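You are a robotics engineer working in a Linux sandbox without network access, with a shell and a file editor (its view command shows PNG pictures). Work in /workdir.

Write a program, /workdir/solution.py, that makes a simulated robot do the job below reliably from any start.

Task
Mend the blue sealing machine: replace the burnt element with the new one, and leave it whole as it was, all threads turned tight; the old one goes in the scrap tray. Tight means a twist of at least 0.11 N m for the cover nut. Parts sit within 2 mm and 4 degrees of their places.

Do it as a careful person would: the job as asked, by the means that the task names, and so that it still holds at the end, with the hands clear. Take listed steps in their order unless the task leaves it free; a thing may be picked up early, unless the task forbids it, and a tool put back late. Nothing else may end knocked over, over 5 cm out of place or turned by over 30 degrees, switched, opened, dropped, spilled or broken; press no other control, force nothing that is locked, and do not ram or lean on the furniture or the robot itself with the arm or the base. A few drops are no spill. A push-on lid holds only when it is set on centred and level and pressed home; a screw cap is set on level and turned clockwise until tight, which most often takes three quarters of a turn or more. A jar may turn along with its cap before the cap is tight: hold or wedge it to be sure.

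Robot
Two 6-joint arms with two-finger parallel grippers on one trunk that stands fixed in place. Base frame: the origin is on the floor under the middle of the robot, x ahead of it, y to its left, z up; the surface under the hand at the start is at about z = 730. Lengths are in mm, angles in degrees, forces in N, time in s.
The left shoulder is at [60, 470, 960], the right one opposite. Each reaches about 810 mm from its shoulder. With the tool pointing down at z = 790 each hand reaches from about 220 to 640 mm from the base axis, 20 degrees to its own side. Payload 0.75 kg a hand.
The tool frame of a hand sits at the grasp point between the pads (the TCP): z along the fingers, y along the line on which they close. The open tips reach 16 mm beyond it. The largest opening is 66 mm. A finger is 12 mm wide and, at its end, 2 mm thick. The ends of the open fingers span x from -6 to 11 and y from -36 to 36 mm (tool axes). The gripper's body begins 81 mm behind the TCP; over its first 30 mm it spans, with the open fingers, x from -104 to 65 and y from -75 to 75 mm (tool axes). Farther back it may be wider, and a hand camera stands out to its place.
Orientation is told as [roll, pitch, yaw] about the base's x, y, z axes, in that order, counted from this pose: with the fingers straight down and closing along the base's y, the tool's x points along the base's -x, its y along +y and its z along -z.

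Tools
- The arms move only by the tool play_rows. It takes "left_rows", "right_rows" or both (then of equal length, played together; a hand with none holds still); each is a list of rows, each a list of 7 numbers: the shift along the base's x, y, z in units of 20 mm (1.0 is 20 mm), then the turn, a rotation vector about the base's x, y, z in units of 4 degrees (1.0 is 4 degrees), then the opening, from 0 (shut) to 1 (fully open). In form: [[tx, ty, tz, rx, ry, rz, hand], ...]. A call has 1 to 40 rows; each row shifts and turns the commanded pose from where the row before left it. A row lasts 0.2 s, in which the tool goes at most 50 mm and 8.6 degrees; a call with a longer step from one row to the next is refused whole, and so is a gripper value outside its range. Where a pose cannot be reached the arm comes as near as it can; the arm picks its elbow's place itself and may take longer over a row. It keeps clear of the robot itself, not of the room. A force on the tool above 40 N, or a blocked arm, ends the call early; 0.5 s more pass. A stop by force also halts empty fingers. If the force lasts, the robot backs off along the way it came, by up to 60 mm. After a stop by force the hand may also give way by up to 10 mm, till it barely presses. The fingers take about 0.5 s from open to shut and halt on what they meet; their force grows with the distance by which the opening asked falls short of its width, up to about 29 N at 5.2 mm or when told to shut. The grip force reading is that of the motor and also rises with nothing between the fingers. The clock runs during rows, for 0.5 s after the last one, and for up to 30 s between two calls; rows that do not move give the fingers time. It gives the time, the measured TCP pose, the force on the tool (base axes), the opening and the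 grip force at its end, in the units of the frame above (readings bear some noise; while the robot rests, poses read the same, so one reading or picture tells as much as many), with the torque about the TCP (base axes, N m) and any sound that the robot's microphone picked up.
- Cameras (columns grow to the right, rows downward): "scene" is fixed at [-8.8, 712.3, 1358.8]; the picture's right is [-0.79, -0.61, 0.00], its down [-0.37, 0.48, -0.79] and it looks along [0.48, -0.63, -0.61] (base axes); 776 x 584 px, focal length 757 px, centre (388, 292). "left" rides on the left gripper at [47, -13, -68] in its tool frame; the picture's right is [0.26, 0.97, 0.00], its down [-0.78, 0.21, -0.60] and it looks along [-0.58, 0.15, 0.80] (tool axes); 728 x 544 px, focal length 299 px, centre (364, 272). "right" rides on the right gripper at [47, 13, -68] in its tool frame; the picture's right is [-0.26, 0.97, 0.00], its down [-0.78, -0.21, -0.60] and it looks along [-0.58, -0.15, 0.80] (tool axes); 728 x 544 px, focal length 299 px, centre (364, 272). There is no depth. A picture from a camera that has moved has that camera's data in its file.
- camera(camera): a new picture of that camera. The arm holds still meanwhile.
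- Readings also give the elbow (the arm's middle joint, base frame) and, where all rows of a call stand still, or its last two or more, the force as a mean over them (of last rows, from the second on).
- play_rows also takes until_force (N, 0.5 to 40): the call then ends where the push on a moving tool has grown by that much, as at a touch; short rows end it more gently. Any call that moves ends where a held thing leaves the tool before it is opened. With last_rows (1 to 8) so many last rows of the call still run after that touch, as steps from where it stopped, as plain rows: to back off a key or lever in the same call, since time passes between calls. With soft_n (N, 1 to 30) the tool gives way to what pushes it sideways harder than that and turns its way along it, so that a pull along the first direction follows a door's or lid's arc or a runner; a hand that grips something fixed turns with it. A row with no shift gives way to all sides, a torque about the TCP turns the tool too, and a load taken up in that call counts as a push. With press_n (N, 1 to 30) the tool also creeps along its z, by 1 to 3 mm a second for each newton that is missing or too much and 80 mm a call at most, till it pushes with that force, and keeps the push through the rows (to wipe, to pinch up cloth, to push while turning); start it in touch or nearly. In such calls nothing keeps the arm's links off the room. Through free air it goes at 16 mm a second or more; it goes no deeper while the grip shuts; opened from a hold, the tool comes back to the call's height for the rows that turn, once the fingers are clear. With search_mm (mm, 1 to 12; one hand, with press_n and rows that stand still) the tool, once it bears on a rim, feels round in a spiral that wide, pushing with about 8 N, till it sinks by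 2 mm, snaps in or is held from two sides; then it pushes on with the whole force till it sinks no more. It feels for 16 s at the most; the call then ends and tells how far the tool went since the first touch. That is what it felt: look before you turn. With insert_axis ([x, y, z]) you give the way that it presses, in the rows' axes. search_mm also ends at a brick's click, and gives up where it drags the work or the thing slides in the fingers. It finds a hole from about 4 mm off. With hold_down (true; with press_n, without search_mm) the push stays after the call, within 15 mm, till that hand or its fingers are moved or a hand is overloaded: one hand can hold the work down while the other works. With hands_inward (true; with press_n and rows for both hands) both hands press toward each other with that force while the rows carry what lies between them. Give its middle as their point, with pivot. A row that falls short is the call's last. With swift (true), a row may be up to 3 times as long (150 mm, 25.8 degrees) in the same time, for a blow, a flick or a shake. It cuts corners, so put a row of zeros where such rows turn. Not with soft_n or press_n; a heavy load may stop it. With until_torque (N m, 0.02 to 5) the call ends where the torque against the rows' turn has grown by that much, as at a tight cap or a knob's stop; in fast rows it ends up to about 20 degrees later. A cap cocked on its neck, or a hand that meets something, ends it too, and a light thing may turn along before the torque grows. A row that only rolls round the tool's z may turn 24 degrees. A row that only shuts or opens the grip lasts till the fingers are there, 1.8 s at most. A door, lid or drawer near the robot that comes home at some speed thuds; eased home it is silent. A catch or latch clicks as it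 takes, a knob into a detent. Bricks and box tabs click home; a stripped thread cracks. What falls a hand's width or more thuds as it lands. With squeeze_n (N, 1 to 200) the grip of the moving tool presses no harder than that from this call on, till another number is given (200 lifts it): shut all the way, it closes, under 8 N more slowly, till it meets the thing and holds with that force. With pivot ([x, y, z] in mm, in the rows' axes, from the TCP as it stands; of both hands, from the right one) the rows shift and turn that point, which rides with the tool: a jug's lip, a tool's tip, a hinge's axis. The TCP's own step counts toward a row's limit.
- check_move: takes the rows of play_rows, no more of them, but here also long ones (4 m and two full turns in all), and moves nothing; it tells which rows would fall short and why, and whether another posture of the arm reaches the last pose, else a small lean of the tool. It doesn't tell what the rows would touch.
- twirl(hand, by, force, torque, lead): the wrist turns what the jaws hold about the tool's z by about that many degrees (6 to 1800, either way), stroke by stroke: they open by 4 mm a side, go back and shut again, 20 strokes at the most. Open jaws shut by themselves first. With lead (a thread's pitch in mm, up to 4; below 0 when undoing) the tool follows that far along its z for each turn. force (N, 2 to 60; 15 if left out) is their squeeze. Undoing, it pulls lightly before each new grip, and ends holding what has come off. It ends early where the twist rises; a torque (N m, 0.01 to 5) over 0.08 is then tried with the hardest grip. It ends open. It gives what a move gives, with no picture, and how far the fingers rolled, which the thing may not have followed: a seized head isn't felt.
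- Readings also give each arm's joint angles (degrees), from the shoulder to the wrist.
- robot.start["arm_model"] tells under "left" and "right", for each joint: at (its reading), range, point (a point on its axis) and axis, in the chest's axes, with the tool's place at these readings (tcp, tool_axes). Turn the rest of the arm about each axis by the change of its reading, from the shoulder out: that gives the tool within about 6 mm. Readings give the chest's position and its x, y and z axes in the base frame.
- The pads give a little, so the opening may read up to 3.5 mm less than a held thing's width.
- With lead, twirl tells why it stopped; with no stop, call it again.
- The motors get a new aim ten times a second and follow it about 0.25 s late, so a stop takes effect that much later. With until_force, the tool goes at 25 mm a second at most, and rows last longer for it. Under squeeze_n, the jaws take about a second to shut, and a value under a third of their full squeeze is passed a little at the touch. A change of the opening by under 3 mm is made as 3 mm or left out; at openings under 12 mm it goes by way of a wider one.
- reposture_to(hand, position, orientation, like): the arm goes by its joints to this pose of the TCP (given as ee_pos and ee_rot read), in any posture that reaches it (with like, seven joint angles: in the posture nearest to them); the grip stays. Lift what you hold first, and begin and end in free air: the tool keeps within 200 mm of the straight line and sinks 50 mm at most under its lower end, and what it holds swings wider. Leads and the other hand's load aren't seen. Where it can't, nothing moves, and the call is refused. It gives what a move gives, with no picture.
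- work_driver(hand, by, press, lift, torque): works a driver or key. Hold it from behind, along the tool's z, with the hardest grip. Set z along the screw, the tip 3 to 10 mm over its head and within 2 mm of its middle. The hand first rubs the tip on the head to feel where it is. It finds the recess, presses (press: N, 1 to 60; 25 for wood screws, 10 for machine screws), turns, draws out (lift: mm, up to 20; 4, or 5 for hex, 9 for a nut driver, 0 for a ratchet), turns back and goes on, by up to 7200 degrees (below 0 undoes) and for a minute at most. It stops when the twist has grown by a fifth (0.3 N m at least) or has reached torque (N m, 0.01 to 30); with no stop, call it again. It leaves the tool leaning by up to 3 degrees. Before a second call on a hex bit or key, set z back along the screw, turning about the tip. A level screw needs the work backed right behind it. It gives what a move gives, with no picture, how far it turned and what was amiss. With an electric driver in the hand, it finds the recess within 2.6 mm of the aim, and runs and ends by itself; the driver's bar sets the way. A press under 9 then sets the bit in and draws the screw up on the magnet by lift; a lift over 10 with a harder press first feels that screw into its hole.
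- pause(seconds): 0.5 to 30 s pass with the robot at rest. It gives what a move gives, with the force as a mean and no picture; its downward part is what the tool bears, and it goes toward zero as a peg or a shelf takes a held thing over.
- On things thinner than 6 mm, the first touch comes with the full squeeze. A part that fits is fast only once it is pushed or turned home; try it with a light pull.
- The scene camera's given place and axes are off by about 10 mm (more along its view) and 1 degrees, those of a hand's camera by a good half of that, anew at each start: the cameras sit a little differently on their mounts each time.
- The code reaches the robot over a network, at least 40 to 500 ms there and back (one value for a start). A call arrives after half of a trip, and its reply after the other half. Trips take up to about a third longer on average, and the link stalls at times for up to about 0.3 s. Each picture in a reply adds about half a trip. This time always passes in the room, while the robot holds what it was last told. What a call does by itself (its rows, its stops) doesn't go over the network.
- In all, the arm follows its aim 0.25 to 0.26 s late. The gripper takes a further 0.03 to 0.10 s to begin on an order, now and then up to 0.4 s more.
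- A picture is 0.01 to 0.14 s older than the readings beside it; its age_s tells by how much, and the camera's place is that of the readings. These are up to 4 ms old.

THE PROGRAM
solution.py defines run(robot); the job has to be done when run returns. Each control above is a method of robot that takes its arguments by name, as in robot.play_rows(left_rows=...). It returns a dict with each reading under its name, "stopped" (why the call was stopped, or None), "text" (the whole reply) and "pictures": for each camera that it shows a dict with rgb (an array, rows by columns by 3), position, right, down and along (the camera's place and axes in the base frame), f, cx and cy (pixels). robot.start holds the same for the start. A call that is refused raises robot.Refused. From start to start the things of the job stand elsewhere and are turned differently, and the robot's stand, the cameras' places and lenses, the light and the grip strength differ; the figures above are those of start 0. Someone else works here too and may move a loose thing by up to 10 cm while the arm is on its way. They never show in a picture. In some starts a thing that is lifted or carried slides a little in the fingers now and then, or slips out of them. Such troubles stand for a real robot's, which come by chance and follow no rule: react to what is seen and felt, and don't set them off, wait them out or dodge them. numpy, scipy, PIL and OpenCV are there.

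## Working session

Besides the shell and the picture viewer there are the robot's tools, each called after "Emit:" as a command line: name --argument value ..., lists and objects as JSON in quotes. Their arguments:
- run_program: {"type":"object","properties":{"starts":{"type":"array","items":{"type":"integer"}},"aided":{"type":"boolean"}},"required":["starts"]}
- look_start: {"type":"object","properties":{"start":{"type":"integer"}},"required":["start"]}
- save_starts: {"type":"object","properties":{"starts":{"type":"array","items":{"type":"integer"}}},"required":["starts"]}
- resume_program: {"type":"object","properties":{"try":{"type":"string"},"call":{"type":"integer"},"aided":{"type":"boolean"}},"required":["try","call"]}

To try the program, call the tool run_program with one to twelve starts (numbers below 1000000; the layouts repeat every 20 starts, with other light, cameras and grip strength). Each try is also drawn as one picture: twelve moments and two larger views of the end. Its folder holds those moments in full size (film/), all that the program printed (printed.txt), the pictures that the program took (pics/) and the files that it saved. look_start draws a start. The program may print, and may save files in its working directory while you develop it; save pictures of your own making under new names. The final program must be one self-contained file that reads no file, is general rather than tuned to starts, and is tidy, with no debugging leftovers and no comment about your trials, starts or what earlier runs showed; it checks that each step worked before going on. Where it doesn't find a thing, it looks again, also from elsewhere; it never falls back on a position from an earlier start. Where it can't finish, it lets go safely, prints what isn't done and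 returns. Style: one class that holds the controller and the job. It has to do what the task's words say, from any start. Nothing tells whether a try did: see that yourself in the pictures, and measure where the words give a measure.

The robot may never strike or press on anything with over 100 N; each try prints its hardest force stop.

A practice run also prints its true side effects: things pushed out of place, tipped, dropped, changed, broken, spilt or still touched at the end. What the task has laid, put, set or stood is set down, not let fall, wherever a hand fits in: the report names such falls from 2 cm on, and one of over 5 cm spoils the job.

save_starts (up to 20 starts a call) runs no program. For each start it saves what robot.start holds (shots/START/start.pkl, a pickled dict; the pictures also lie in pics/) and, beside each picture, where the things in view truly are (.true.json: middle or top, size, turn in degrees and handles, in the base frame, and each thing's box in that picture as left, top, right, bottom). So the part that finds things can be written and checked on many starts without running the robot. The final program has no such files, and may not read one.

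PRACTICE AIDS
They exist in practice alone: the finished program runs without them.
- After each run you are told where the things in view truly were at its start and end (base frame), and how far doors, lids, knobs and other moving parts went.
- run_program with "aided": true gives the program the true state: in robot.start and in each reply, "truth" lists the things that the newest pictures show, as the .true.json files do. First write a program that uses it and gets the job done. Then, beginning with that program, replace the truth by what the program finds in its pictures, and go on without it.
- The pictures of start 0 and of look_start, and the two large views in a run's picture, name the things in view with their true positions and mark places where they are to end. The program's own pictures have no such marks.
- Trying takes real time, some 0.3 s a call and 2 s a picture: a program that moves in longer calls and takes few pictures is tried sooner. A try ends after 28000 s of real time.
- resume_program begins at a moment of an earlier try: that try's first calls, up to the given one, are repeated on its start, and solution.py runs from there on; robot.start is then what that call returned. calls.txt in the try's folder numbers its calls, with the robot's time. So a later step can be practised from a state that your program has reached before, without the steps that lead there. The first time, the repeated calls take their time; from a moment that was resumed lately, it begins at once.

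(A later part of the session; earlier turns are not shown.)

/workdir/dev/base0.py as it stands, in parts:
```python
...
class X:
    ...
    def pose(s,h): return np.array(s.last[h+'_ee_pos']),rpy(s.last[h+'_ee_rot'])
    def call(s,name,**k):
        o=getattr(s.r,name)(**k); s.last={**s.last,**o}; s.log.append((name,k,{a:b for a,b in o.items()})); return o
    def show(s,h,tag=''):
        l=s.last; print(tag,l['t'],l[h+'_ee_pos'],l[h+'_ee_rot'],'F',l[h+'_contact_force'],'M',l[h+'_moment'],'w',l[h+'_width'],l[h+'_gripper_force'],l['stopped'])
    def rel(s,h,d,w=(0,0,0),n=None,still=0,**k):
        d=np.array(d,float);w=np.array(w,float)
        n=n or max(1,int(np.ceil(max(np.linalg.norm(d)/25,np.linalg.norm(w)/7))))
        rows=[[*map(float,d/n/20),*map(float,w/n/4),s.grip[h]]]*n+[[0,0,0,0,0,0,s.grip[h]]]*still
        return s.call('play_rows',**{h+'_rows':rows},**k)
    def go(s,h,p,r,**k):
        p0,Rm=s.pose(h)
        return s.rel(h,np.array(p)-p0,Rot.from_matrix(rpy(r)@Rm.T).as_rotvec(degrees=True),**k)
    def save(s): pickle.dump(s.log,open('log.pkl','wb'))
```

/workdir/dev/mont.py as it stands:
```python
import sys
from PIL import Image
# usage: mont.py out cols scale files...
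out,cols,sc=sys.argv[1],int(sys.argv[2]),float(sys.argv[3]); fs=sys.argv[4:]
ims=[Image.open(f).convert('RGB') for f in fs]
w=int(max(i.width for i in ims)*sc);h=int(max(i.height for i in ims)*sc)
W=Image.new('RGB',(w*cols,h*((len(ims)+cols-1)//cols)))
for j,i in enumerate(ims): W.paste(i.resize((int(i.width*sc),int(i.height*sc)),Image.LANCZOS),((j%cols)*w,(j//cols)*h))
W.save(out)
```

View /tmp/a.png

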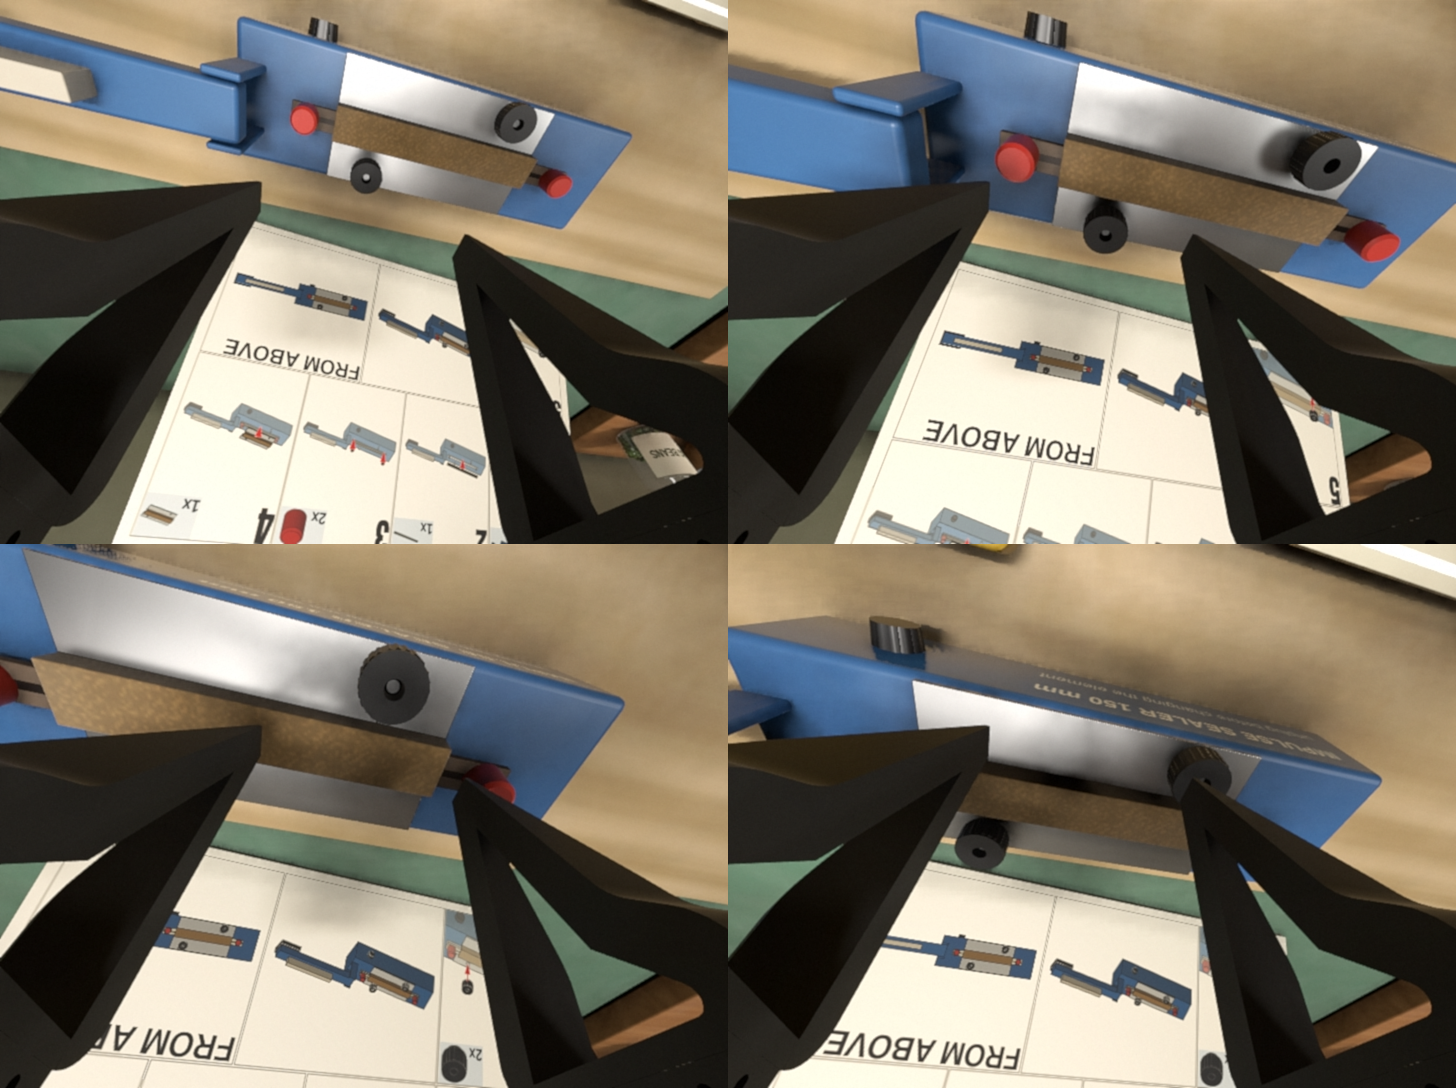

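View /tmp/b.png

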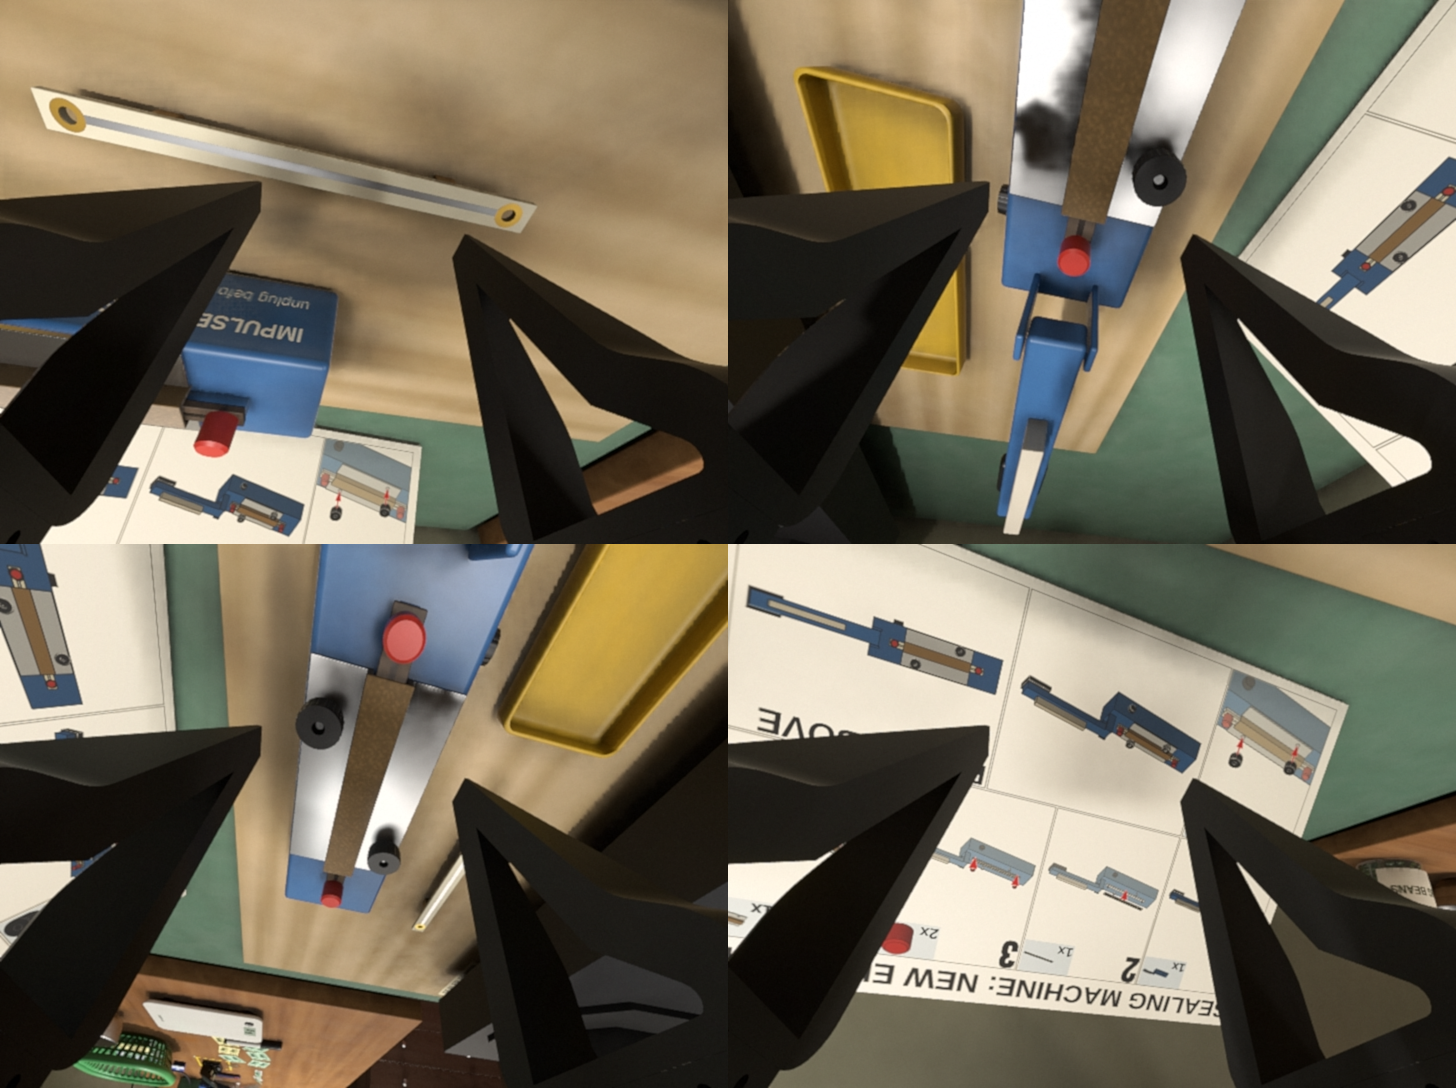

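```bash
cd /workdir; cat > dev/kin.py <<'EOF'
import numpy as np
from scipy.spatial.transform import Rotation as Rot
R0=np.diag([-1.,1.,-1.])
def rpy(r): return Rot.from_euler('xyz',r,degrees=True).as_matrix()@R0
def rv(v): return Rot.from_rotvec(v).as_matrix()
class Arm:
    def __init__(s,m,chest):
        k=[0,1,3,4,5,6]; s.k=k
        s.at=np.radians(np.array(m['at'])[k]); s.pt=np.array(m['point'])[k]+chest; s.ax=np.array(m['axis'])[k]; s.ax/=np.linalg.norm(s.ax,axis=1)[:,None]
        s.tcp=np.array(m['tcp'])+chest; s.R=Rot.from_matrix(np.array(m['tool_axes']).T).as_matrix()
    def fk(s,q):
        R=np.eye(3);t=np.zeros(3);A=[];P=[]
        for a,p,d in zip(s.ax,s.pt,q-s.at):
            A.append(R@a);P.append(R@p+t)
            r=rv(a*d); t=t+R@(p-r@p); R=R@r
        x=R@s.tcp+t; A=np.array(A)
        return x,R@s.R,np.vstack([np.cross(A,x-np.array(P)).T,A.T])
    def ik(s,x,R,q):
        for _ in range(20):
            a,b,J=s.fk(q); e=np.r_[x-a,Rot.from_matrix(R@b.T).as_rotvec()]
            d=np.linalg.solve(J,e); q=q+d*min(1,.3/max(1e-9,abs(d).max()))
            if abs(d).max()<1e-7:break
        return q
EOF
cat > /tmp/t.py <<'EOF'
import sys;sys.path.insert(0,'dev')
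from kin import *
import pickle
np.set_printoptions(precision=2,suppress=True,linewidth=200)
s=pickle.load(open('shots/1/start.pkl','rb')); L=pickle.load(open('runs/002_start1/log.pkl','rb'))
A=Arm(s['arm_model']['left'],np.array([0,0,960.]))
pc=np.array(s['left_ee_pos']);Rc=rpy(s['left_ee_rot'])
for n,k,o in L:
    if n!='play_rows':continue
    for r in k['left_rows']:
        pc=pc+20*np.array(r[:3]);Rc=rv(np.radians(4*np.array(r[3:6])))@Rc
    q=np.radians(np.array(o['left_joint angles'])[A.k]); x,R,J=A.fk(q)
    p=np.array(o['left_ee_pos']);Rm=rpy(o['left_ee_rot'])
    qm=A.ik(p,Rm,q);qc=A.ik(pc,Rc,q)
    W=np.r_[np.array(o['left_contact_force'])/1000,o['left_moment']]
    print(np.round(x-p,1),'q',np.degrees(qm),'dq',np.degrees(qc-qm),'tau',-J.T@W)
EOF
python3 /tmp/t.py | head -60
python3 dev/mont.py /tmp/a.png 3 0.6 shots/{0,1,2,3,4,5}/pics/000_left.png
```

```text
[ 0.   0.2 -0.6] q [41.24 15.17 91.64 -0.54 73.97 41.14] dq [-0.06  0.25 -0.88  0.57 -0.12 -0.02] tau [-0.05 -0.89 -2.73  0.04 -1.61  0.09]
[0.1 0.4 0.4] q [41.23 15.47 90.77 -0.26 73.78 41.56] dq [-0.12  0.22 -0.89  0.86 -0.05 -0.46] tau [ 0.38 -0.79 -2.77  0.28 -1.67  0.1 ]
[-0.  -0.3  0.2] q [41.26 21.02 97.51  0.41 60.81 41.02] dq [-0.21  0.34  0.04  0.58 -0.41 -0.59] tau [-0.01  0.98  1.02 -0.02  0.22 -0.09]
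[ 0.3 -0.1 -0.2] q [ 30.99  16.22 112.77   0.44  51.78  30.57] dq [-0.26 -0.53 -0.24  0.22  0.09 -0.39] tau [-0.09 -0.17  2.19 -0.19  1.41 -0.12]
[-0.1  0.   0. ] q [ 38.78  16.02 112.78  -0.04  51.8   38.56] dq [ 0.14 -0.2  -0.95  0.18 -0.12  0.23] tau [ 0.3  -1.67 -1.83  0.21 -0.53  0.06]
[0.3 0.  0. ] q [ 24.66   0.68 146.44   0.26  31.98  24.59] dq [-0.56  0.61 -0.    0.66 -0.86 -1.11] tau [-0.26  0.28  2.12 -0.2   1.05 -0.05]
[-0.  -0.3 -0.3] q [40.76 18.16 97.92 -0.18 63.74 40.99] dq [ 0.11  0.73 -1.71  0.49  0.87 -0.29] tau [ 0.21 -0.77 -2.62  0.16 -1.43  0.11]
[0.3 0.1 0.1] q [ 40.83  22.09  96.75   1.23  62.48 -49.39] dq [ 0.63  0.18 -0.65 -1.14 -0.38  0.58] tau [-0.18 -0.31 -2.31 -0.05 -1.57 -0.05]
[-0.   0.3 -0.2] q [41.6  21.08 94.5  -1.33 67.14 41.28] dq [ 0.12 -1.01 -0.96  0.47  0.31  0.15] tau [ 0.52 -1.99 -1.03  0.36  0.18  0.12]
[-0.3 -0.  -0.1] q [ 42.47  21.51  95.16  -2.99  64.21 133.92] dq [-0.21 -0.65  1.25  1.15 -1.88 -0.6 ] tau [-0.    1.13  0.88  0.05  0.06  0.08]
[-0.3 -0.3 -0.3] q [ 40.94  11.1  103.53 -25.25  46.86  55.16] dq [-0.45 -0.96 -0.08  0.47 -0.1  -0.67] tau [-0.88 -0.09  2.57  0.04  1.58 -0.08]
[ 0.2 -0.1  0.1] q [ 27.73  10.41 113.71 -26.1   31.15  47.63] dq [-0.32 -0.45 -0.23  0.55  0.05 -1.06] tau [-0.16  0.46  2.16  0.02  0.94 -0.15]
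[ 0.1  0.1 -0.2] q [ 41.32  25.88  74.5  -23.11  58.49  49.51] dq [ 0.07  0.05 -1.47  0.51  0.73 -0.48] tau [ 0.57 -0.66 -2.91 -0.27 -1.96 -0.06]
[ 0.2 -0.2 -0.1] q [41.38 16.31 89.41 -0.56 74.43 41.98] dq [-0.11 -1.02  0.04  0.86  0.29 -0.65] tau [ 0.18  0.1   2.73  0.06  1.97 -0.1 ]
[ 0.1 -0.   0.1] q [41.38 16.28 89.45 -0.42 74.57 41.94] dq [-0.11 -0.99  0.    0.72  0.16 -0.61] tau [-0.16 -0.15  2.62 -0.05  2.09 -0.06]
[-0.1  0.3 -0.4] q [41.38 16.27 89.47 -0.42 74.56 41.95] dq [-0.12 -0.98 -0.02  0.72  0.16 -0.61] tau [-0.24 -0.11  2.42 -0.1   1.89 -0.05]
[-0.   0.3  0.3] q [41.39 16.25 89.49 -0.42 74.55 41.96] dq [-0.13 -0.96 -0.04  0.72  0.17 -0.62] tau [ 0.3   0.04  2.69  0.06  1.99 -0.12]
[0.2 0.2 0.2] q [41.4  16.21 89.54 -0.42 74.55 41.97] dq [-0.13 -0.92 -0.08  0.72  0.17 -0.63] tau [ 0.29 -0.27  2.07  0.13  1.73 -0.07]
[0.3 0.2 0.2] q [41.41 16.19 89.56 -0.42 74.54 41.98] dq [-0.14 -0.91 -0.11  0.72  0.18 -0.64] tau [ 0.12  0.29  2.51  0.04  1.78 -0.08]
[0.4 0.4 0.1] q [41.44 16.2  89.53 -0.42 74.57 42.01] dq [-0.17 -0.91 -0.08  0.72  0.16 -0.67] tau [ 0.21 -0.19  2.2   0.09  1.75 -0.09]
[ 0.1  0.7 -0.4] q [41.45 16.19 89.55 -0.42 74.56 41.92] dq [-0.27 -0.76 -0.3   0.72  0.23 -0.67] tau [-0.03  0.1   2.18 -0.07  1.49 -0.13]
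[ 0.1  0.7 -0.5] q [41.45 16.18 89.54 -0.42 74.58 41.92] dq [-0.36 -0.61 -0.5   0.72  0.28 -0.75] tau [ 0.13 -0.54  0.4   0.    0.61 -0.15]
[ 0.2  0.7 -0.5] q [41.49 16.21 89.5  -0.5  74.66 41.78] dq [-0.49 -0.5  -0.66  0.8   0.27 -0.71] tau [ 0.11 -0.73 -0.47  0.06  0.11 -0.08]
[ 0.4  0.5 -0.2] q [41.46 16.22 89.44 -0.43 74.77 41.63] dq [-0.55 -0.37 -0.81  0.73  0.22 -0.64] tau [-0.31 -1.09 -1.67 -0.15 -0.61 -0.1 ]
[-0.1  0.3 -0.3] q [41.43 16.23 89.09 -0.42 74.97 41.49] dq [-0.6  -0.24 -0.67  0.72  0.09 -0.59] tau [-0.18 -0.99 -2.68 -0.1  -1.36 -0.09]
[-0.2  0.4 -0.5] q [41.46 16.19 89.1  -0.49 74.92 41.44] dq [-0.72 -0.06 -0.89  0.79  0.21 -0.63] tau [-0.51 -0.96 -2.57 -0.25 -1.33 -0.11]
[ 0.1 -0.1 -0. ] q [41.33 16.22 88.86 -0.48 74.99 41.31] dq [-0.68  0.05 -0.86  0.79  0.21 -0.58] tau [ 0.05 -0.73 -2.78 -0.01 -1.56 -0.11]
[ 0.  -0.1 -0.2] q [41.23 16.24 88.66 -0.47 75.03 41.21] dq [-0.66  0.17 -0.87  0.78  0.23 -0.57] tau [-0.28 -0.77 -2.9  -0.16 -1.64 -0.09]
[-0.1  0.  -0.3] q [41.23 16.26 88.61 -0.47 75.06 41.21] dq [-0.58  0.01 -0.61  0.78  0.13 -0.48] tau [ 0.06 -0.47 -2.53  0.02 -1.55 -0.06]
[-0.2  0.  -0.3] q [41.22 16.27 88.59 -0.47 75.07 41.2 ] dq [-0.48 -0.14 -0.38  0.77  0.06 -0.39] tau [-0.23 -0.12 -1.67 -0.08 -1.1   0.01]
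[ 0.1 -0.3  0.2] q [41.21 16.29 88.57 -0.47 75.08 41.19] dq [-0.39 -0.3  -0.15  0.77 -0.02 -0.29] tau [0.02 0.47 1.05 0.07 0.46 0.02]
[-0.2  0.  -0.3] q [41.22 16.27 88.59 -0.47 75.07 41.2 ] dq [-0.31 -0.42  0.04  0.77 -0.08 -0.21] tau [-0.2   0.61  1.   -0.02  0.36  0.07]
[-0.  -0.1 -0.2] q [41.19 16.26 88.62 -0.39 74.98 41.15] dq [-0.19 -0.55  0.21  0.69 -0.06 -0.07] tau [0.11 0.29 1.69 0.09 1.   0.06]
[-0.2  0.  -0.3] q [41.22 16.27 88.69 -0.47 74.97 41.2 ] dq [-0.13 -0.7   0.35  0.77 -0.12 -0.04] tau [0.24 0.79 1.98 0.16 0.98 0.09]
[-0.1  0.3 -0.3] q [41.22 16.3  88.94 -0.41 74.91 41.19] dq [-0.05 -0.87  0.3   0.71 -0.12  0.06] tau [0.11 0.68 2.6  0.15 1.48 0.08]
[-0.1 -0.5 -0.2] q [41.25 16.23 89.36 -0.42 74.7  41.22] dq [ 0.01 -0.95  0.09  0.72  0.03  0.12] tau [0.29 0.15 2.53 0.19 1.66 0.08]
[-0.1 -0.4  0.3] q [41.27 16.27 89.36 -0.43 74.8  41.24] dq [-0.1  -1.11  0.27  0.73 -0.13  0.  ] tau [0.45 0.52 3.25 0.28 2.08 0.06]
[-0.2 -0.3 -0.1] q [41.26 16.04 89.96 -0.44 74.43 41.23] dq [-0.2  -1.   -0.15  0.74  0.18 -0.1 ] tau [0.29 0.1  2.87 0.24 2.   0.08]
[-0.1 -0.3 -0.1] q [41.27 16.03 89.98 -0.44 74.42 41.24] dq [-0.31 -1.1   0.01  0.74  0.13 -0.21] tau [0.13 0.19 2.44 0.12 1.66 0.02]
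[-0.  -0.4  0.4] q [41.27 15.99 90.   -0.44 74.44 41.24] dq [-0.41 -1.19  0.17  0.74  0.06 -0.31] tau [-0.05  0.2   2.59  0.01  1.7  -0.03]
[-0.2 -0.2  0.2] q [41.27 15.84 90.09 -0.43 74.51 41.24] dq [-0.51 -1.16  0.25  0.74 -0.06 -0.42] tau [ 0.14  0.05  3.07  0.02  2.12 -0.07]
[-0.2 -0.5 -0. ] q [41.25 15.68 90.31 -0.44 74.43 41.22] dq [-0.59 -1.12  0.2   0.74 -0.04 -0.5 ] tau [-0.37 -0.    2.8  -0.21  1.95 -0.11]
[-0.5 -0.3 -0.1] q [41.24 15.64 90.41 -0.44 74.37 41.22] dq [-0.69 -1.2   0.28  0.74 -0.04 -0.6 ] tau [-0.21 -0.12  2.49 -0.1   1.76 -0.06]
[ 0.  -0.4 -0.1] q [41.18 15.44 90.57 -0.43 74.28 41.15] dq [-0.73 -1.12  0.29  0.73  0.   -0.63] tau [-0.67  0.5   2.85 -0.34  1.77 -0.11]
[ 0.1 -0.3  0.1] q [41.18 15.31 90.61 -0.43 74.37 41.15] dq [-0.73 -1.04  0.13  0.73  0.08 -0.64] tau [-0.03  0.08  2.81 -0.07  2.02 -0.08]
[ 0.2 -0.1  0.1] q [41.12 15.26 90.68 -0.43 74.35 41.09] dq [-0.67 -1.04 -0.06  0.73  0.28 -0.58] tau [-0.52 -0.06  2.26 -0.28  1.79 -0.09]
[ 0.1 -0.1 -0.3] q [41.11 15.22 90.66 -0.44 74.55 41.08] dq [-0.66 -1.04 -0.18  0.74  0.26 -0.57] tau [-0.62 -0.4   1.72 -0.26  1.54 -0.04]
[-0.1 -0.1  0.2] q [41.07 15.21 90.61 -0.37 74.68 41.02] dq [-0.62 -1.08 -0.26  0.67  0.3  -0.5 ] tau [-0.41 -0.74  1.29 -0.24  1.38 -0.11]
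[-0.  -0.1  0.1] q [41.11 15.2  90.62 -0.46 74.9  41.09] dq [-0.66 -1.12 -0.39  0.76  0.26 -0.57] tau [-0.06 -1.1   0.46 -0.03  0.98 -0.07]
[-0.1 -0.3 -0.1] q [41.06 15.12 90.69 -0.4  75.11 41.01] dq [-0.61 -1.09 -0.59  0.7   0.22 -0.49] tau [ 0.1  -1.63 -0.53  0.04  0.49 -0.1 ]
[-0.4 -0.4 -0.4] q [41.03 15.07 90.57 -0.41 75.43 40.99] dq [-0.58 -1.08 -0.6   0.71  0.08 -0.46] tau [-0.33 -1.89 -0.84 -0.15  0.43 -0.04]
[-0.2 -0.7  0.4] q [41.02 15.01 90.56 -0.41 75.5  40.97] dq [-0.57 -1.07 -0.72  0.71  0.19 -0.45] tau [-0.11 -2.14 -1.27 -0.12  0.22 -0.09]
[-0.5 -0.4 -0. ] q [41.02 15.07 90.4  -0.41 75.6  40.98] dq [-0.57 -1.08 -0.43  0.71 -0.09 -0.45] tau [-0.16 -1.4  -0.5  -0.09  0.25 -0.1 ]
[-0.1  0.2 -0.1] q [41.01 14.98 90.5  -0.4  75.45 40.96] dq [-0.56 -0.95 -0.4   0.7  -0.11 -0.44] tau [-0.07 -1.01 -0.05 -0.01  0.36 -0.04]
[ 0.1  0.4 -0.1] q [41.07 15.04 90.42 -0.46 75.26 41.04] dq [-0.62 -0.95 -0.19  0.76 -0.1  -0.52] tau [-0.44 -0.62  0.66 -0.2   0.71 -0.04]
[-0.2  0.6 -0.3] q [41.03 15.02 90.43 -0.37 75.06 40.98] dq [-0.58 -0.89 -0.07  0.67 -0.08 -0.46] tau [ 0.04 -0.4   1.13 -0.02  0.91 -0.08]
[ 0.1  0.7 -0.4] q [41.09 14.99 90.45 -0.43 74.85 41.06] dq [-0.64 -0.81  0.03  0.73 -0.05 -0.54] tau [-0.35  0.01  2.04 -0.2   1.38 -0.09]
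[ 0.2  0.4 -0.4] q [41.07 14.97 90.47 -0.42 74.71 41.03] dq [-0.62 -0.75  0.15  0.72 -0.08 -0.52] tau [ 0.01 -0.15  1.22  0.01  0.89 -0.07]
[ 0.1  0.2 -0.4] q [41.04 14.96 90.68 -0.42 74.5  41.  ] dq [-0.59 -0.69  0.06  0.72 -0.05 -0.49] tau [-0.2   0.21  2.11 -0.11  1.32 -0.05]
[0.3 0.1 0.5] q [41.04 14.96 90.71 -0.41 74.34 41.  ] dq [-0.59 -0.63  0.15  0.71 -0.06 -0.49] tau [ 0.07  0.94  2.38  0.01  1.13 -0.06]
```

View /tmp/a.png

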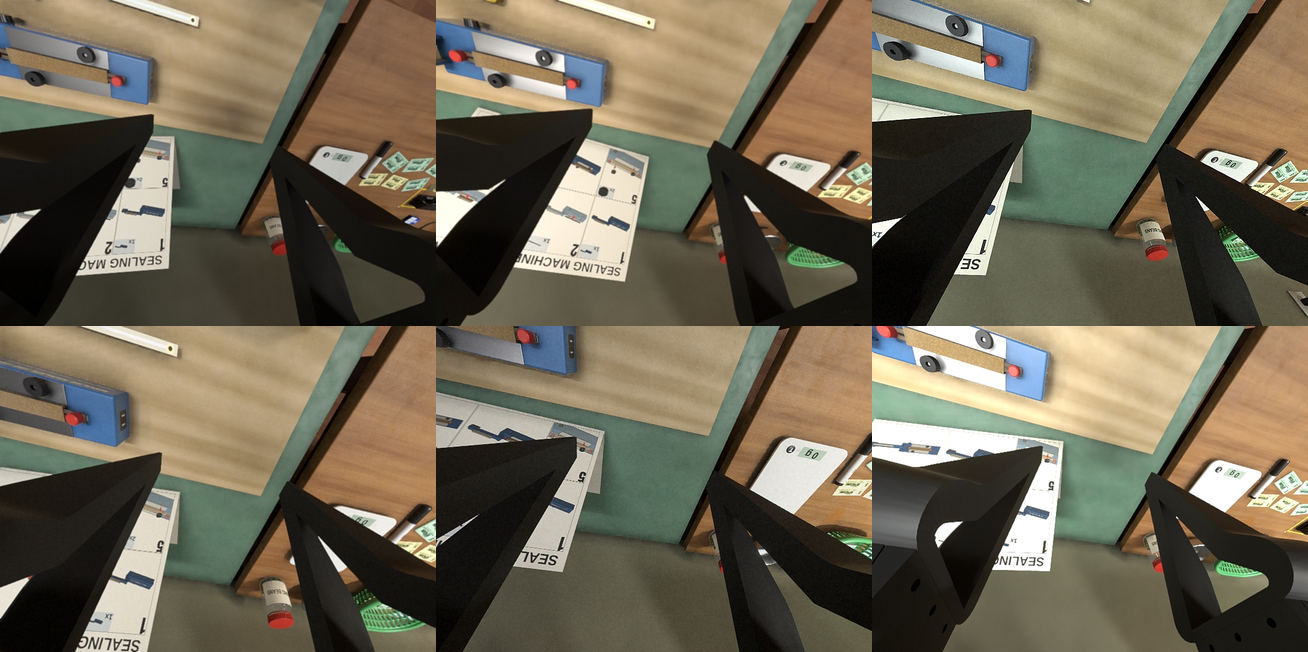

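```bash
cd /workdir; (cat dev/base0.py; tail -n +5 dev/kin.py; cat <<'EOF'
def run(robot):
    x=X(robot)
    tr={t['name']:t for t in robot.start['truth']}
    c=np.array(tr['burnt element']['centre'])
    h='left' if c[1]>0 else 'right'; o='right' if h=='left' else 'left'; sg=1 if h=='left' else -1
    x.go(o,[330,-sg*470,1030],[0,0,0])
    A=Arm(robot.start['arm_model'][h],np.array([0,0,960.]))
    cmd=[x.pose(h)[0],x.pose(h)[1]]
    def to(p,R,still=0,**k):
        d=np.array(p)-cmd[0]; w=Rot.from_matrix(R@cmd[1].T).as_rotvec(degrees=True); cmd[0]=np.array(p,float);cmd[1]=R
        return x.rel(h,d,w,still=still,**k)
    def pic(): x.call('camera',camera=h)
    to([c[0],c[1],960],rpy([0,0,0]))
    to([c[0]-40,c[1]+260,960],rpy([0,0,-sg*90]))
    to([c[0]-40,c[1]+300,800],rpy([0,25,-90])) if h=='left' else to([c[0]-40,c[1]+200,860],rpy([0,25,90]))
    for g in [1,.75,.5,.3,0]:
        x.grip[h]=g; x.rel(h,[0,0,0],still=3); x.show(h,'grip'); pic()
    x.grip[h]=1
    to([c[0]-40,c[1]+200,930],rpy([0,0,0]))
    for yaw in [0,-30,-60,-90,-60,-30,0,30,60,90,60,30,0]:
        to([c[0],c[1],890],rpy([0,0,yaw]),still=1); x.show(h,'yaw'); pic()
    q=A.ik(cmd[0],cmd[1],np.radians(np.array(x.last[h+'_joint angles'])[A.k]))
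    for j in range(6):
        for d in [1,2,3,2,1,0,-1,-2,-3,-2,-1,0]:
            qq=q.copy();qq[j]+=np.radians(d); p,R,_=A.fk(qq); to(p,R,still=1)
            if d in (3,0,-3): pic()
    x.save()
EOF
) > solution.py
```

```text
(no output)
```

Emit:
run_program --starts '[0,7,4]' --aided true

```text
start 0: the program ran to its end; ended at 130 s after 137 calls; force stops 0; side effects: none; picture: runs/003_start0/film.png
truly, at the start (base frame, mm): new element middle [265.0, 300.0, 756.0], turned -90.0 degrees; non-stick cover middle [380.0, 190.0, 803.0], turned -90.0 degrees; terminal cap middle [380.0, 278.0, 815.0], turned -90.0 degrees; terminal cap middle [380.0, 102.0, 815.0], turned -90.0 degrees; cover nut middle [352.0, 232.0, 807.0], turned -90.0 degrees; cover nut middle [408.0, 148.0, 807.0], turned -90.0 degrees; burnt element middle [380.0, 190.0, 805.0], turned -90.0 degrees; scrap tray top [260.0, 20.0, 744.0], turned -90.0 degrees; blue sealing machine middle [376.0, 190.0, 794.0], turned -90.0 degrees; sealer repair work board middle [305.0, 170.0, 742.0], turned -90.0 degrees; sealing machine arm middle [380.0, -62.0, 843.0], turned to 178.0 degrees (shut 0.0, open 178.0)
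truly, at the end (base frame, mm): new element middle [265.0, 300.0, 756.0], turned -90.0 degrees; non-stick cover middle [380.0, 190.0, 803.0], turned -90.0 degrees; terminal cap middle [380.0, 278.0, 815.0], turned -90.0 degrees; terminal cap middle [380.0, 102.0, 815.0], turned -90.0 degrees; cover nut middle [352.0, 232.0, 807.0], turned -90.0 degrees; cover nut middle [408.0, 148.0, 807.0], turned -90.0 degrees; burnt element middle [380.0, 190.0, 805.0], turned -90.0 degrees; blue sealing machine middle [376.0, 190.0, 794.0], turned -90.0 degrees; sealer repair work board middle [305.0, 170.0, 742.0], turned -90.0 degrees; scrap tray middle [260.0, 20.0, 751.0], turned -90.0 degrees; sealing machine arm middle [380.0, -62.0, 843.0], turned to 178.0 degrees (shut 0.0, open 178.0); sealer repair leaflet middle [647.0, 193.0, 863.0], turned -79.0 degrees
truly, parts that move: sealing machine arm turns from 0 (shut) to 178 (open) degrees: 178 at the start, 178 to 178 on the way, 178 at the end; kitchen scale tare button slides from 0 (shut) to 2 (open) mm: -0 at the start, -0 to -0 on the way, -0 at the end
grip 10.9 [340.1, 490.2, 802.0] [-0.7, 23.9, -89.8] F [0.7, 0.2, 4.1] M [-0.02, 0.12, 0.01] w 65.9 0.1 None
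grip 12.7 [339.8, 490.4, 800.9] [-0.5, 23.8, -90.0] F [1.2, 1.1, 2.0] M [-0.01, 0.09, 0.05] w 50.0 0.1 None
grip 14.6 [338.8, 490.4, 800.5] [-0.7, 23.9, -89.9] F [-0.6, 1.9, 2.9] M [-0.14, -0.05, -0.09] w 33.0 0.1 None
grip 16.4 [338.9, 490.2, 800.4] [-0.6, 23.9, -89.9] F [3.0, 0.8, 0.2] M [0.05, 0.09, 0.07] w 20.0 0.0 None
grip 18.3 [338.6, 490.4, 800.5] [-0.8, 24.0, -90.1] F [-1.1, 0.1, 0.8] M [0.02, -0.03, -0.11] w 0.0 22.5 None
yaw 24.7 [377.5, 196.1, 887.8] [0.4, -0.1, 0.0] F [-5.5, 5.4, -0.6] M [-0.12, -0.03, -0.05] w 65.9 0.1 None
yaw 26.8 [377.9, 193.8, 888.4] [0.0, 0.2, -29.3] F [-2.0, 2.2, 0.9] M [0.02, 0.11, 0.12] w 65.9 0.1 None
yaw 28.8 [376.0, 193.3, 888.5] [-0.8, 0.2, -59.6] F [-5.5, 4.0, 0.0] M [-0.04, -0.13, 0.08] w 65.9 0.1 None
yaw 30.9 [375.8, 192.6, 887.6] [-1.2, -0.2, -89.6] F [-5.0, 3.2, -0.5] M [0.01, -0.18, 0.11] w 65.9 0.1 None
yaw 32.9 [377.9, 192.2, 887.4] [-0.6, 0.1, -60.3] F [0.7, -0.9, 0.6] M [0.02, 0.08, -0.07] w 65.9 0.0 None
yaw 35.2 [378.2, 193.8, 886.3] [-0.1, 0.4, -30.4] F [0.2, 0.5, -1.2] M [-0.05, -0.15, -0.12] w 65.9 0.0 None
yaw 37.2 [378.9, 195.4, 886.4] [0.7, 0.0, -0.2] F [-2.5, 2.9, -0.4] M [-0.14, -0.06, -0.07] w 65.9 0.1 None
yaw 39.3 [378.4, 195.3, 886.6] [0.9, -0.7, 29.9] F [1.0, 0.2, 1.6] M [0.02, 0.16, -0.09] w 65.9 0.1 None
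yaw 41.3 [377.4, 195.6, 888.0] [1.0, -1.3, 59.7] F [-5.4, 5.4, -0.4] M [-0.09, -0.09, -0.09] w 65.9 0.1 None
yaw 43.4 [377.9, 194.5, 888.4] [0.6, -1.8, 89.6] F [-5.5, 4.4, 0.2] M [-0.08, -0.08, -0.11] w 65.9 0.1 None
yaw 45.4 [378.7, 193.7, 887.2] [0.8, -1.1, 60.4] F [-0.3, -0.5, 0.4] M [-0.02, -0.12, 0.06] w 65.9 0.1 None
yaw 47.4 [379.5, 193.0, 887.2] [1.0, -0.7, 30.9] F [2.4, -1.6, 0.4] M [-0.02, 0.07, 0.16] w 65.9 0.1 None
yaw 49.8 [378.0, 192.4, 884.3] [0.7, 0.0, 0.6] F [4.6, -4.5, -1.0] M [0.03, -0.02, 0.02] w 65.9 0.0 None

start 7: the program ran to its end; ended at 139 s after 137 calls; force stops 0; side effects: none; picture: runs/003_start7/film.png
truly, at the start (base frame, mm): new element middle [315.0, -50.0, 756.0], turned -90.0 degrees; non-stick cover middle [430.0, -160.0, 803.0], turned -90.0 degrees; terminal cap middle [430.0, -72.0, 815.0], turned -90.0 degrees; terminal cap middle [430.0, -248.0, 815.0], turned -90.0 degrees; cover nut middle [402.0, -118.0, 807.0], turned -90.0 degrees; cover nut middle [458.0, -202.0, 807.0], turned -90.0 degrees; burnt element middle [430.0, -160.0, 805.0], turned -90.0 degrees; scrap tray top [310.0, -330.0, 744.0], turned -90.0 degrees; sealing machine arm middle [430.0, -412.0, 843.0], turned to 178.0 degrees (shut 0.0, open 178.0); blue sealing machine middle [426.0, -160.0, 794.0], turned -90.0 degrees; sealer repair work board middle [355.0, -180.0, 742.0], turned -90.0 degrees; scrap tray middle [310.0, -330.0, 751.0], turned -90.0 degrees; sealer repair leaflet middle [673.0, -128.0, 863.0], turned -95.0 degrees
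truly, at the end (base frame, mm): new element middle [315.0, -50.0, 756.0], turned -90.0 degrees; non-stick cover middle [430.0, -160.0, 803.0], turned -90.0 degrees; terminal cap middle [430.0, -72.0, 815.0], turned -90.0 degrees; terminal cap middle [430.0, -248.0, 815.0], turned -90.0 degrees; cover nut middle [402.0, -118.0, 807.0], turned -90.0 degrees; cover nut middle [458.0, -202.0, 807.0], turned -90.0 degrees; burnt element middle [430.0, -160.0, 805.0], turned -90.0 degrees; scrap tray top [310.0, -330.0, 744.0], turned -90.0 degrees; sealing machine arm middle [430.0, -412.0, 843.0], turned to 178.0 degrees (shut 0.0, open 178.0); blue sealing machine middle [426.0, -160.0, 794.0], turned -90.0 degrees; sealer repair work board middle [355.0, -180.0, 742.0], turned -90.0 degrees; scrap tray middle [310.0, -330.0, 751.0], turned -90.0 degrees; sealer repair leaflet middle [673.0, -128.0, 863.0], turned -95.0 degrees; kitchen scale middle [600.0, 500.0, 769.0], turned -90.0 degrees
truly, parts that move: sealing machine arm turns from 0 (shut) to 178 (open) degrees: 178 at the start, 178 to 178 on the way, 178 at the end
grip 13.1 [408.6, -77.0, 859.0] [-15.9, 19.3, 47.8] F [-6.5, -8.8, 0.0] M [0.15, -0.03, -0.03] w 66.0 0.0 None
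grip 15.0 [408.1, -77.4, 857.1] [-15.9, 19.5, 47.8] F [-4.2, -5.6, 1.0] M [-0.01, 0.08, -0.12] w 50.1 0.2 None
grip 16.8 [407.7, -77.5, 857.5] [-16.0, 19.8, 47.7] F [-10.7, -15.5, -0.6] M [0.17, -0.02, -0.06] w 33.0 0.1 None
grip 18.8 [407.5, -77.0, 857.3] [-15.8, 19.7, 47.8] F [-6.7, -9.0, 0.2] M [0.13, -0.03, -0.07] w 20.1 0.1 None
grip 20.7 [407.3, -77.1, 857.4] [-15.9, 19.8, 47.9] F [-6.7, -10.8, -0.5] M [0.16, -0.03, -0.05] w 0.0 25.2 None
yaw 27.2 [443.2, -272.6, 881.5] [-1.4, -0.3, -39.1] F [8.5, 6.1, -1.8] M [-0.08, 0.05, -0.06] w 66.0 0.1 None
yaw 29.4 [440.5, -274.1, 882.0] [-1.8, -1.1, -68.6] F [-3.3, -1.7, -2.9] M [0.11, -0.06, 0.05] w 66.0 0.0 None
yaw 31.6 [440.9, -274.8, 883.0] [-1.0, -2.0, -98.6] F [-3.2, -1.9, -2.2] M [0.05, -0.01, 0.07] w 66.0 0.0 None
yaw 33.7 [441.6, -273.4, 886.2] [-0.2, -2.2, -128.4] F [-5.7, -3.0, -0.8] M [0.07, -0.05, 0.06] w 66.0 0.0 None
yaw 35.9 [442.4, -274.5, 886.3] [-1.0, -2.1, -99.5] F [-3.6, -1.4, -0.4] M [0.05, 0.01, -0.13] w 66.0 0.1 None
yaw 38.2 [444.0, -273.1, 883.9] [-0.9, -1.0, -68.9] F [5.2, 2.8, -0.8] M [0.07, -0.03, 0.02] w 66.0 0.0 None
yaw 40.4 [443.2, -273.1, 882.1] [-1.2, -0.3, -39.5] F [8.6, 5.0, -1.4] M [0.05, 0.08, -0.11] w 66.0 0.0 None
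yaw 42.5 [442.1, -272.0, 882.7] [-0.7, 0.8, -8.9] F [4.6, 3.4, -3.6] M [-0.13, 0.0, -0.08] w 66.0 0.0 None
yaw 44.7 [441.8, -273.1, 882.3] [0.1, 1.2, 20.9] F [3.7, 3.6, -2.1] M [0.02, 0.09, -0.11] w 66.0 0.1 None
yaw 46.9 [440.2, -272.9, 883.4] [1.2, 1.2, 50.9] F [-4.5, -1.2, -2.2] M [-0.05, -0.13, -0.09] w 66.0 0.0 None
yaw 49.1 [443.8, -273.4, 883.7] [0.1, 0.8, 21.5] F [1.8, 0.6, -0.8] M [0.09, 0.02, 0.06] w 66.0 0.1 None
yaw 51.3 [445.0, -274.6, 884.0] [-0.6, 0.4, -8.9] F [7.3, 2.9, -0.7] M [0.02, 0.11, 0.04] w 66.0 0.2 None
yaw 53.5 [445.1, -275.8, 884.0] [-0.9, -0.3, -39.0] F [4.2, 0.9, -1.4] M [0.09, -0.04, 0.06] w 66.0 0.1 None

start 4: the program ran to its end; ended at 142 s after 137 calls; force stops 0; side effects: none; picture: runs/003_start4/film.png
truly, at the start (base frame, mm): new element middle [265.0, 250.0, 756.0], turned -90.0 degrees; non-stick cover middle [380.0, 140.0, 803.0], turned -90.0 degrees; terminal cap middle [380.0, 228.0, 815.0], turned -90.0 degrees; terminal cap middle [380.0, 52.0, 815.0], turned -90.0 degrees; cover nut middle [352.0, 182.0, 807.0], turned -90.0 degrees; cover nut middle [408.0, 98.0, 807.0], turned -90.0 degrees; burnt element middle [380.0, 140.0, 805.0], turned -90.0 degrees; scrap tray top [260.0, -30.0, 744.0], turned -90.0 degrees; sealing machine arm middle [380.0, -112.0, 843.0], turned to 178.0 degrees (shut 0.0, open 178.0); scrap tray middle [260.0, -30.0, 751.0], turned -90.0 degrees; blue sealing machine middle [376.0, 140.0, 794.0], turned -90.0 degrees; sealer repair work board middle [305.0, 120.0, 742.0], turned -90.0 degrees; sealer repair leaflet middle [615.0, 116.0, 863.0], turned -92.0 degrees
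truly, at the end (base frame, mm): new element middle [265.0, 250.0, 756.0], turned -90.0 degrees; non-stick cover middle [380.0, 140.0, 803.0], turned -90.0 degrees; terminal cap middle [380.0, 228.0, 815.0], turned -90.0 degrees; terminal cap middle [380.0, 52.0, 815.0], turned -90.0 degrees; cover nut middle [352.0, 182.0, 807.0], turned -90.0 degrees; cover nut middle [408.0, 98.0, 807.0], turned -90.0 degrees; burnt element middle [380.0, 140.0, 805.0], turned -90.0 degrees; scrap tray top [260.0, -30.0, 744.0], turned -90.0 degrees; blue sealing machine middle [376.0, 140.0, 794.0], turned -90.0 degrees; sealer repair work board middle [305.0, 120.0, 742.0], turned -90.0 degrees; sealer repair leaflet middle [615.0, 116.0, 863.0], turned -92.0 degrees; scrap tray middle [260.0, -30.0, 751.0], turned -90.0 degrees; sealing machine arm middle [380.0, -112.0, 843.0], turned to 178.0 degrees (shut 0.0, open 178.0)
truly, parts that move: sealing machine arm turns from 0 (shut) to 178 (open) degrees: 178 at the start, 178 to 178 on the way, 178 at the end; kitchen scale tare button slides from 0 (shut) to 2 (open) mm: -0 at the start, -0 to -0 on the way, -0 at the end
grip 14.9 [338.6, 440.6, 805.6] [-0.7, 23.7, -90.0] F [1.5, -0.3, 2.9] M [0.03, 0.12, 0.02] w 66.0 0.1 None
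grip 16.9 [338.4, 440.8, 805.6] [-0.7, 23.8, -89.9] F [0.2, 2.1, 2.2] M [-0.1, -0.02, -0.08] w 50.0 0.0 None
grip 18.9 [338.7, 441.6, 805.6] [-0.7, 24.0, -90.2] F [2.8, 0.1, 2.1] M [0.01, 0.08, 0.0] w 33.0 0.1 None
grip 20.9 [338.7, 441.1, 805.3] [-0.6, 23.8, -90.2] F [3.1, -0.5, 0.8] M [0.13, 0.06, -0.08] w 20.1 0.0 None
grip 22.9 [338.3, 441.1, 805.3] [-0.6, 23.9, -90.0] F [-1.1, 1.6, 2.6] M [-0.11, -0.01, -0.11] w 0.0 25.5 None
yaw 29.4 [375.2, 146.4, 889.6] [0.6, -0.1, 0.1] F [-6.1, 7.3, -0.5] M [-0.09, -0.02, -0.08] w 65.6 0.0 None
yaw 31.6 [374.9, 144.4, 889.5] [0.1, 0.3, -29.8] F [-5.7, 5.8, -0.1] M [-0.04, -0.08, 0.09] w 65.6 0.1 None
yaw 33.8 [374.1, 143.6, 889.5] [-0.5, 0.3, -59.6] F [-5.8, 4.8, -0.3] M [-0.03, -0.09, 0.11] w 65.6 0.0 None
yaw 36.0 [374.0, 143.4, 889.7] [-1.1, -0.1, -89.6] F [-6.1, 5.0, -0.3] M [-0.02, -0.05, 0.11] w 65.6 0.0 None
yaw 38.2 [376.1, 142.8, 889.9] [-0.6, 0.0, -60.5] F [-0.8, 1.1, 1.3] M [0.01, -0.01, -0.08] w 65.6 0.0 None
yaw 40.4 [377.7, 143.5, 889.6] [-0.1, 0.1, -30.4] F [-0.4, 0.4, 0.2] M [-0.03, 0.01, -0.11] w 65.6 0.1 None
yaw 42.5 [377.8, 145.3, 889.7] [0.7, -0.3, 0.2] F [-0.8, 1.9, 0.0] M [0.08, 0.11, -0.06] w 65.6 0.0 None
yaw 44.7 [377.2, 146.2, 889.6] [1.0, -0.8, 30.2] F [-4.1, 6.5, 0.0] M [-0.07, -0.07, -0.1] w 65.6 0.1 None
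yaw 46.9 [377.3, 145.7, 889.7] [0.8, -1.4, 60.2] F [-2.7, 3.1, 0.4] M [0.0, 0.05, -0.1] w 65.6 0.1 None
yaw 49.1 [376.3, 145.5, 889.2] [0.6, -2.0, 89.9] F [-6.0, 6.7, -0.4] M [-0.03, -0.06, -0.12] w 65.6 0.0 None
yaw 51.3 [378.5, 143.8, 889.1] [0.8, -1.4, 60.6] F [2.4, -1.6, 0.7] M [-0.04, -0.07, 0.09] w 65.6 0.1 None
yaw 53.5 [378.2, 144.3, 886.6] [1.2, -0.9, 30.7] F [2.1, -2.1, -0.3] M [-0.1, -0.01, 0.17] w 65.6 0.2 None
yaw 55.8 [377.4, 142.7, 884.7] [0.9, -0.1, 0.5] F [5.1, -5.9, 0.0] M [0.05, 0.1, 0.12] w 65.6 0.2 None
```

```bash
cd /workdir; ls runs/003_start0/pics | grep png | tr '\n' ' '; P=runs/003_start0/pics; python3 dev/mont.py /tmp/a.png 2 1 $(ls $P/*_left.png | sed -n '2p;4p;5p;6p')
```

```text
000_left.png 000_right.png 000_scene.png 007_left.png 010_left.png 012_left.png 014_left.png 017_left.png 021_left.png 023_left.png 025_left.png 028_left.png 030_left.png 032_left.png 035_left.png 037_left.png 039_left.png 042_left.png 044_left.png 046_left.png 049_left.png 053_left.png 058_left.png 062_left.png 067_left.png 072_left.png 076_left.png 081_left.png 085_left.png 090_left.png 095_left.png 099_left.png 104_left.png 108_left.png 113_left.png 118_left.png 122_left.png 127_left.png 131_left.png 136_left.png 140_left.png 145_left.png 149_left.png 154_left.png 158_left.png 
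```

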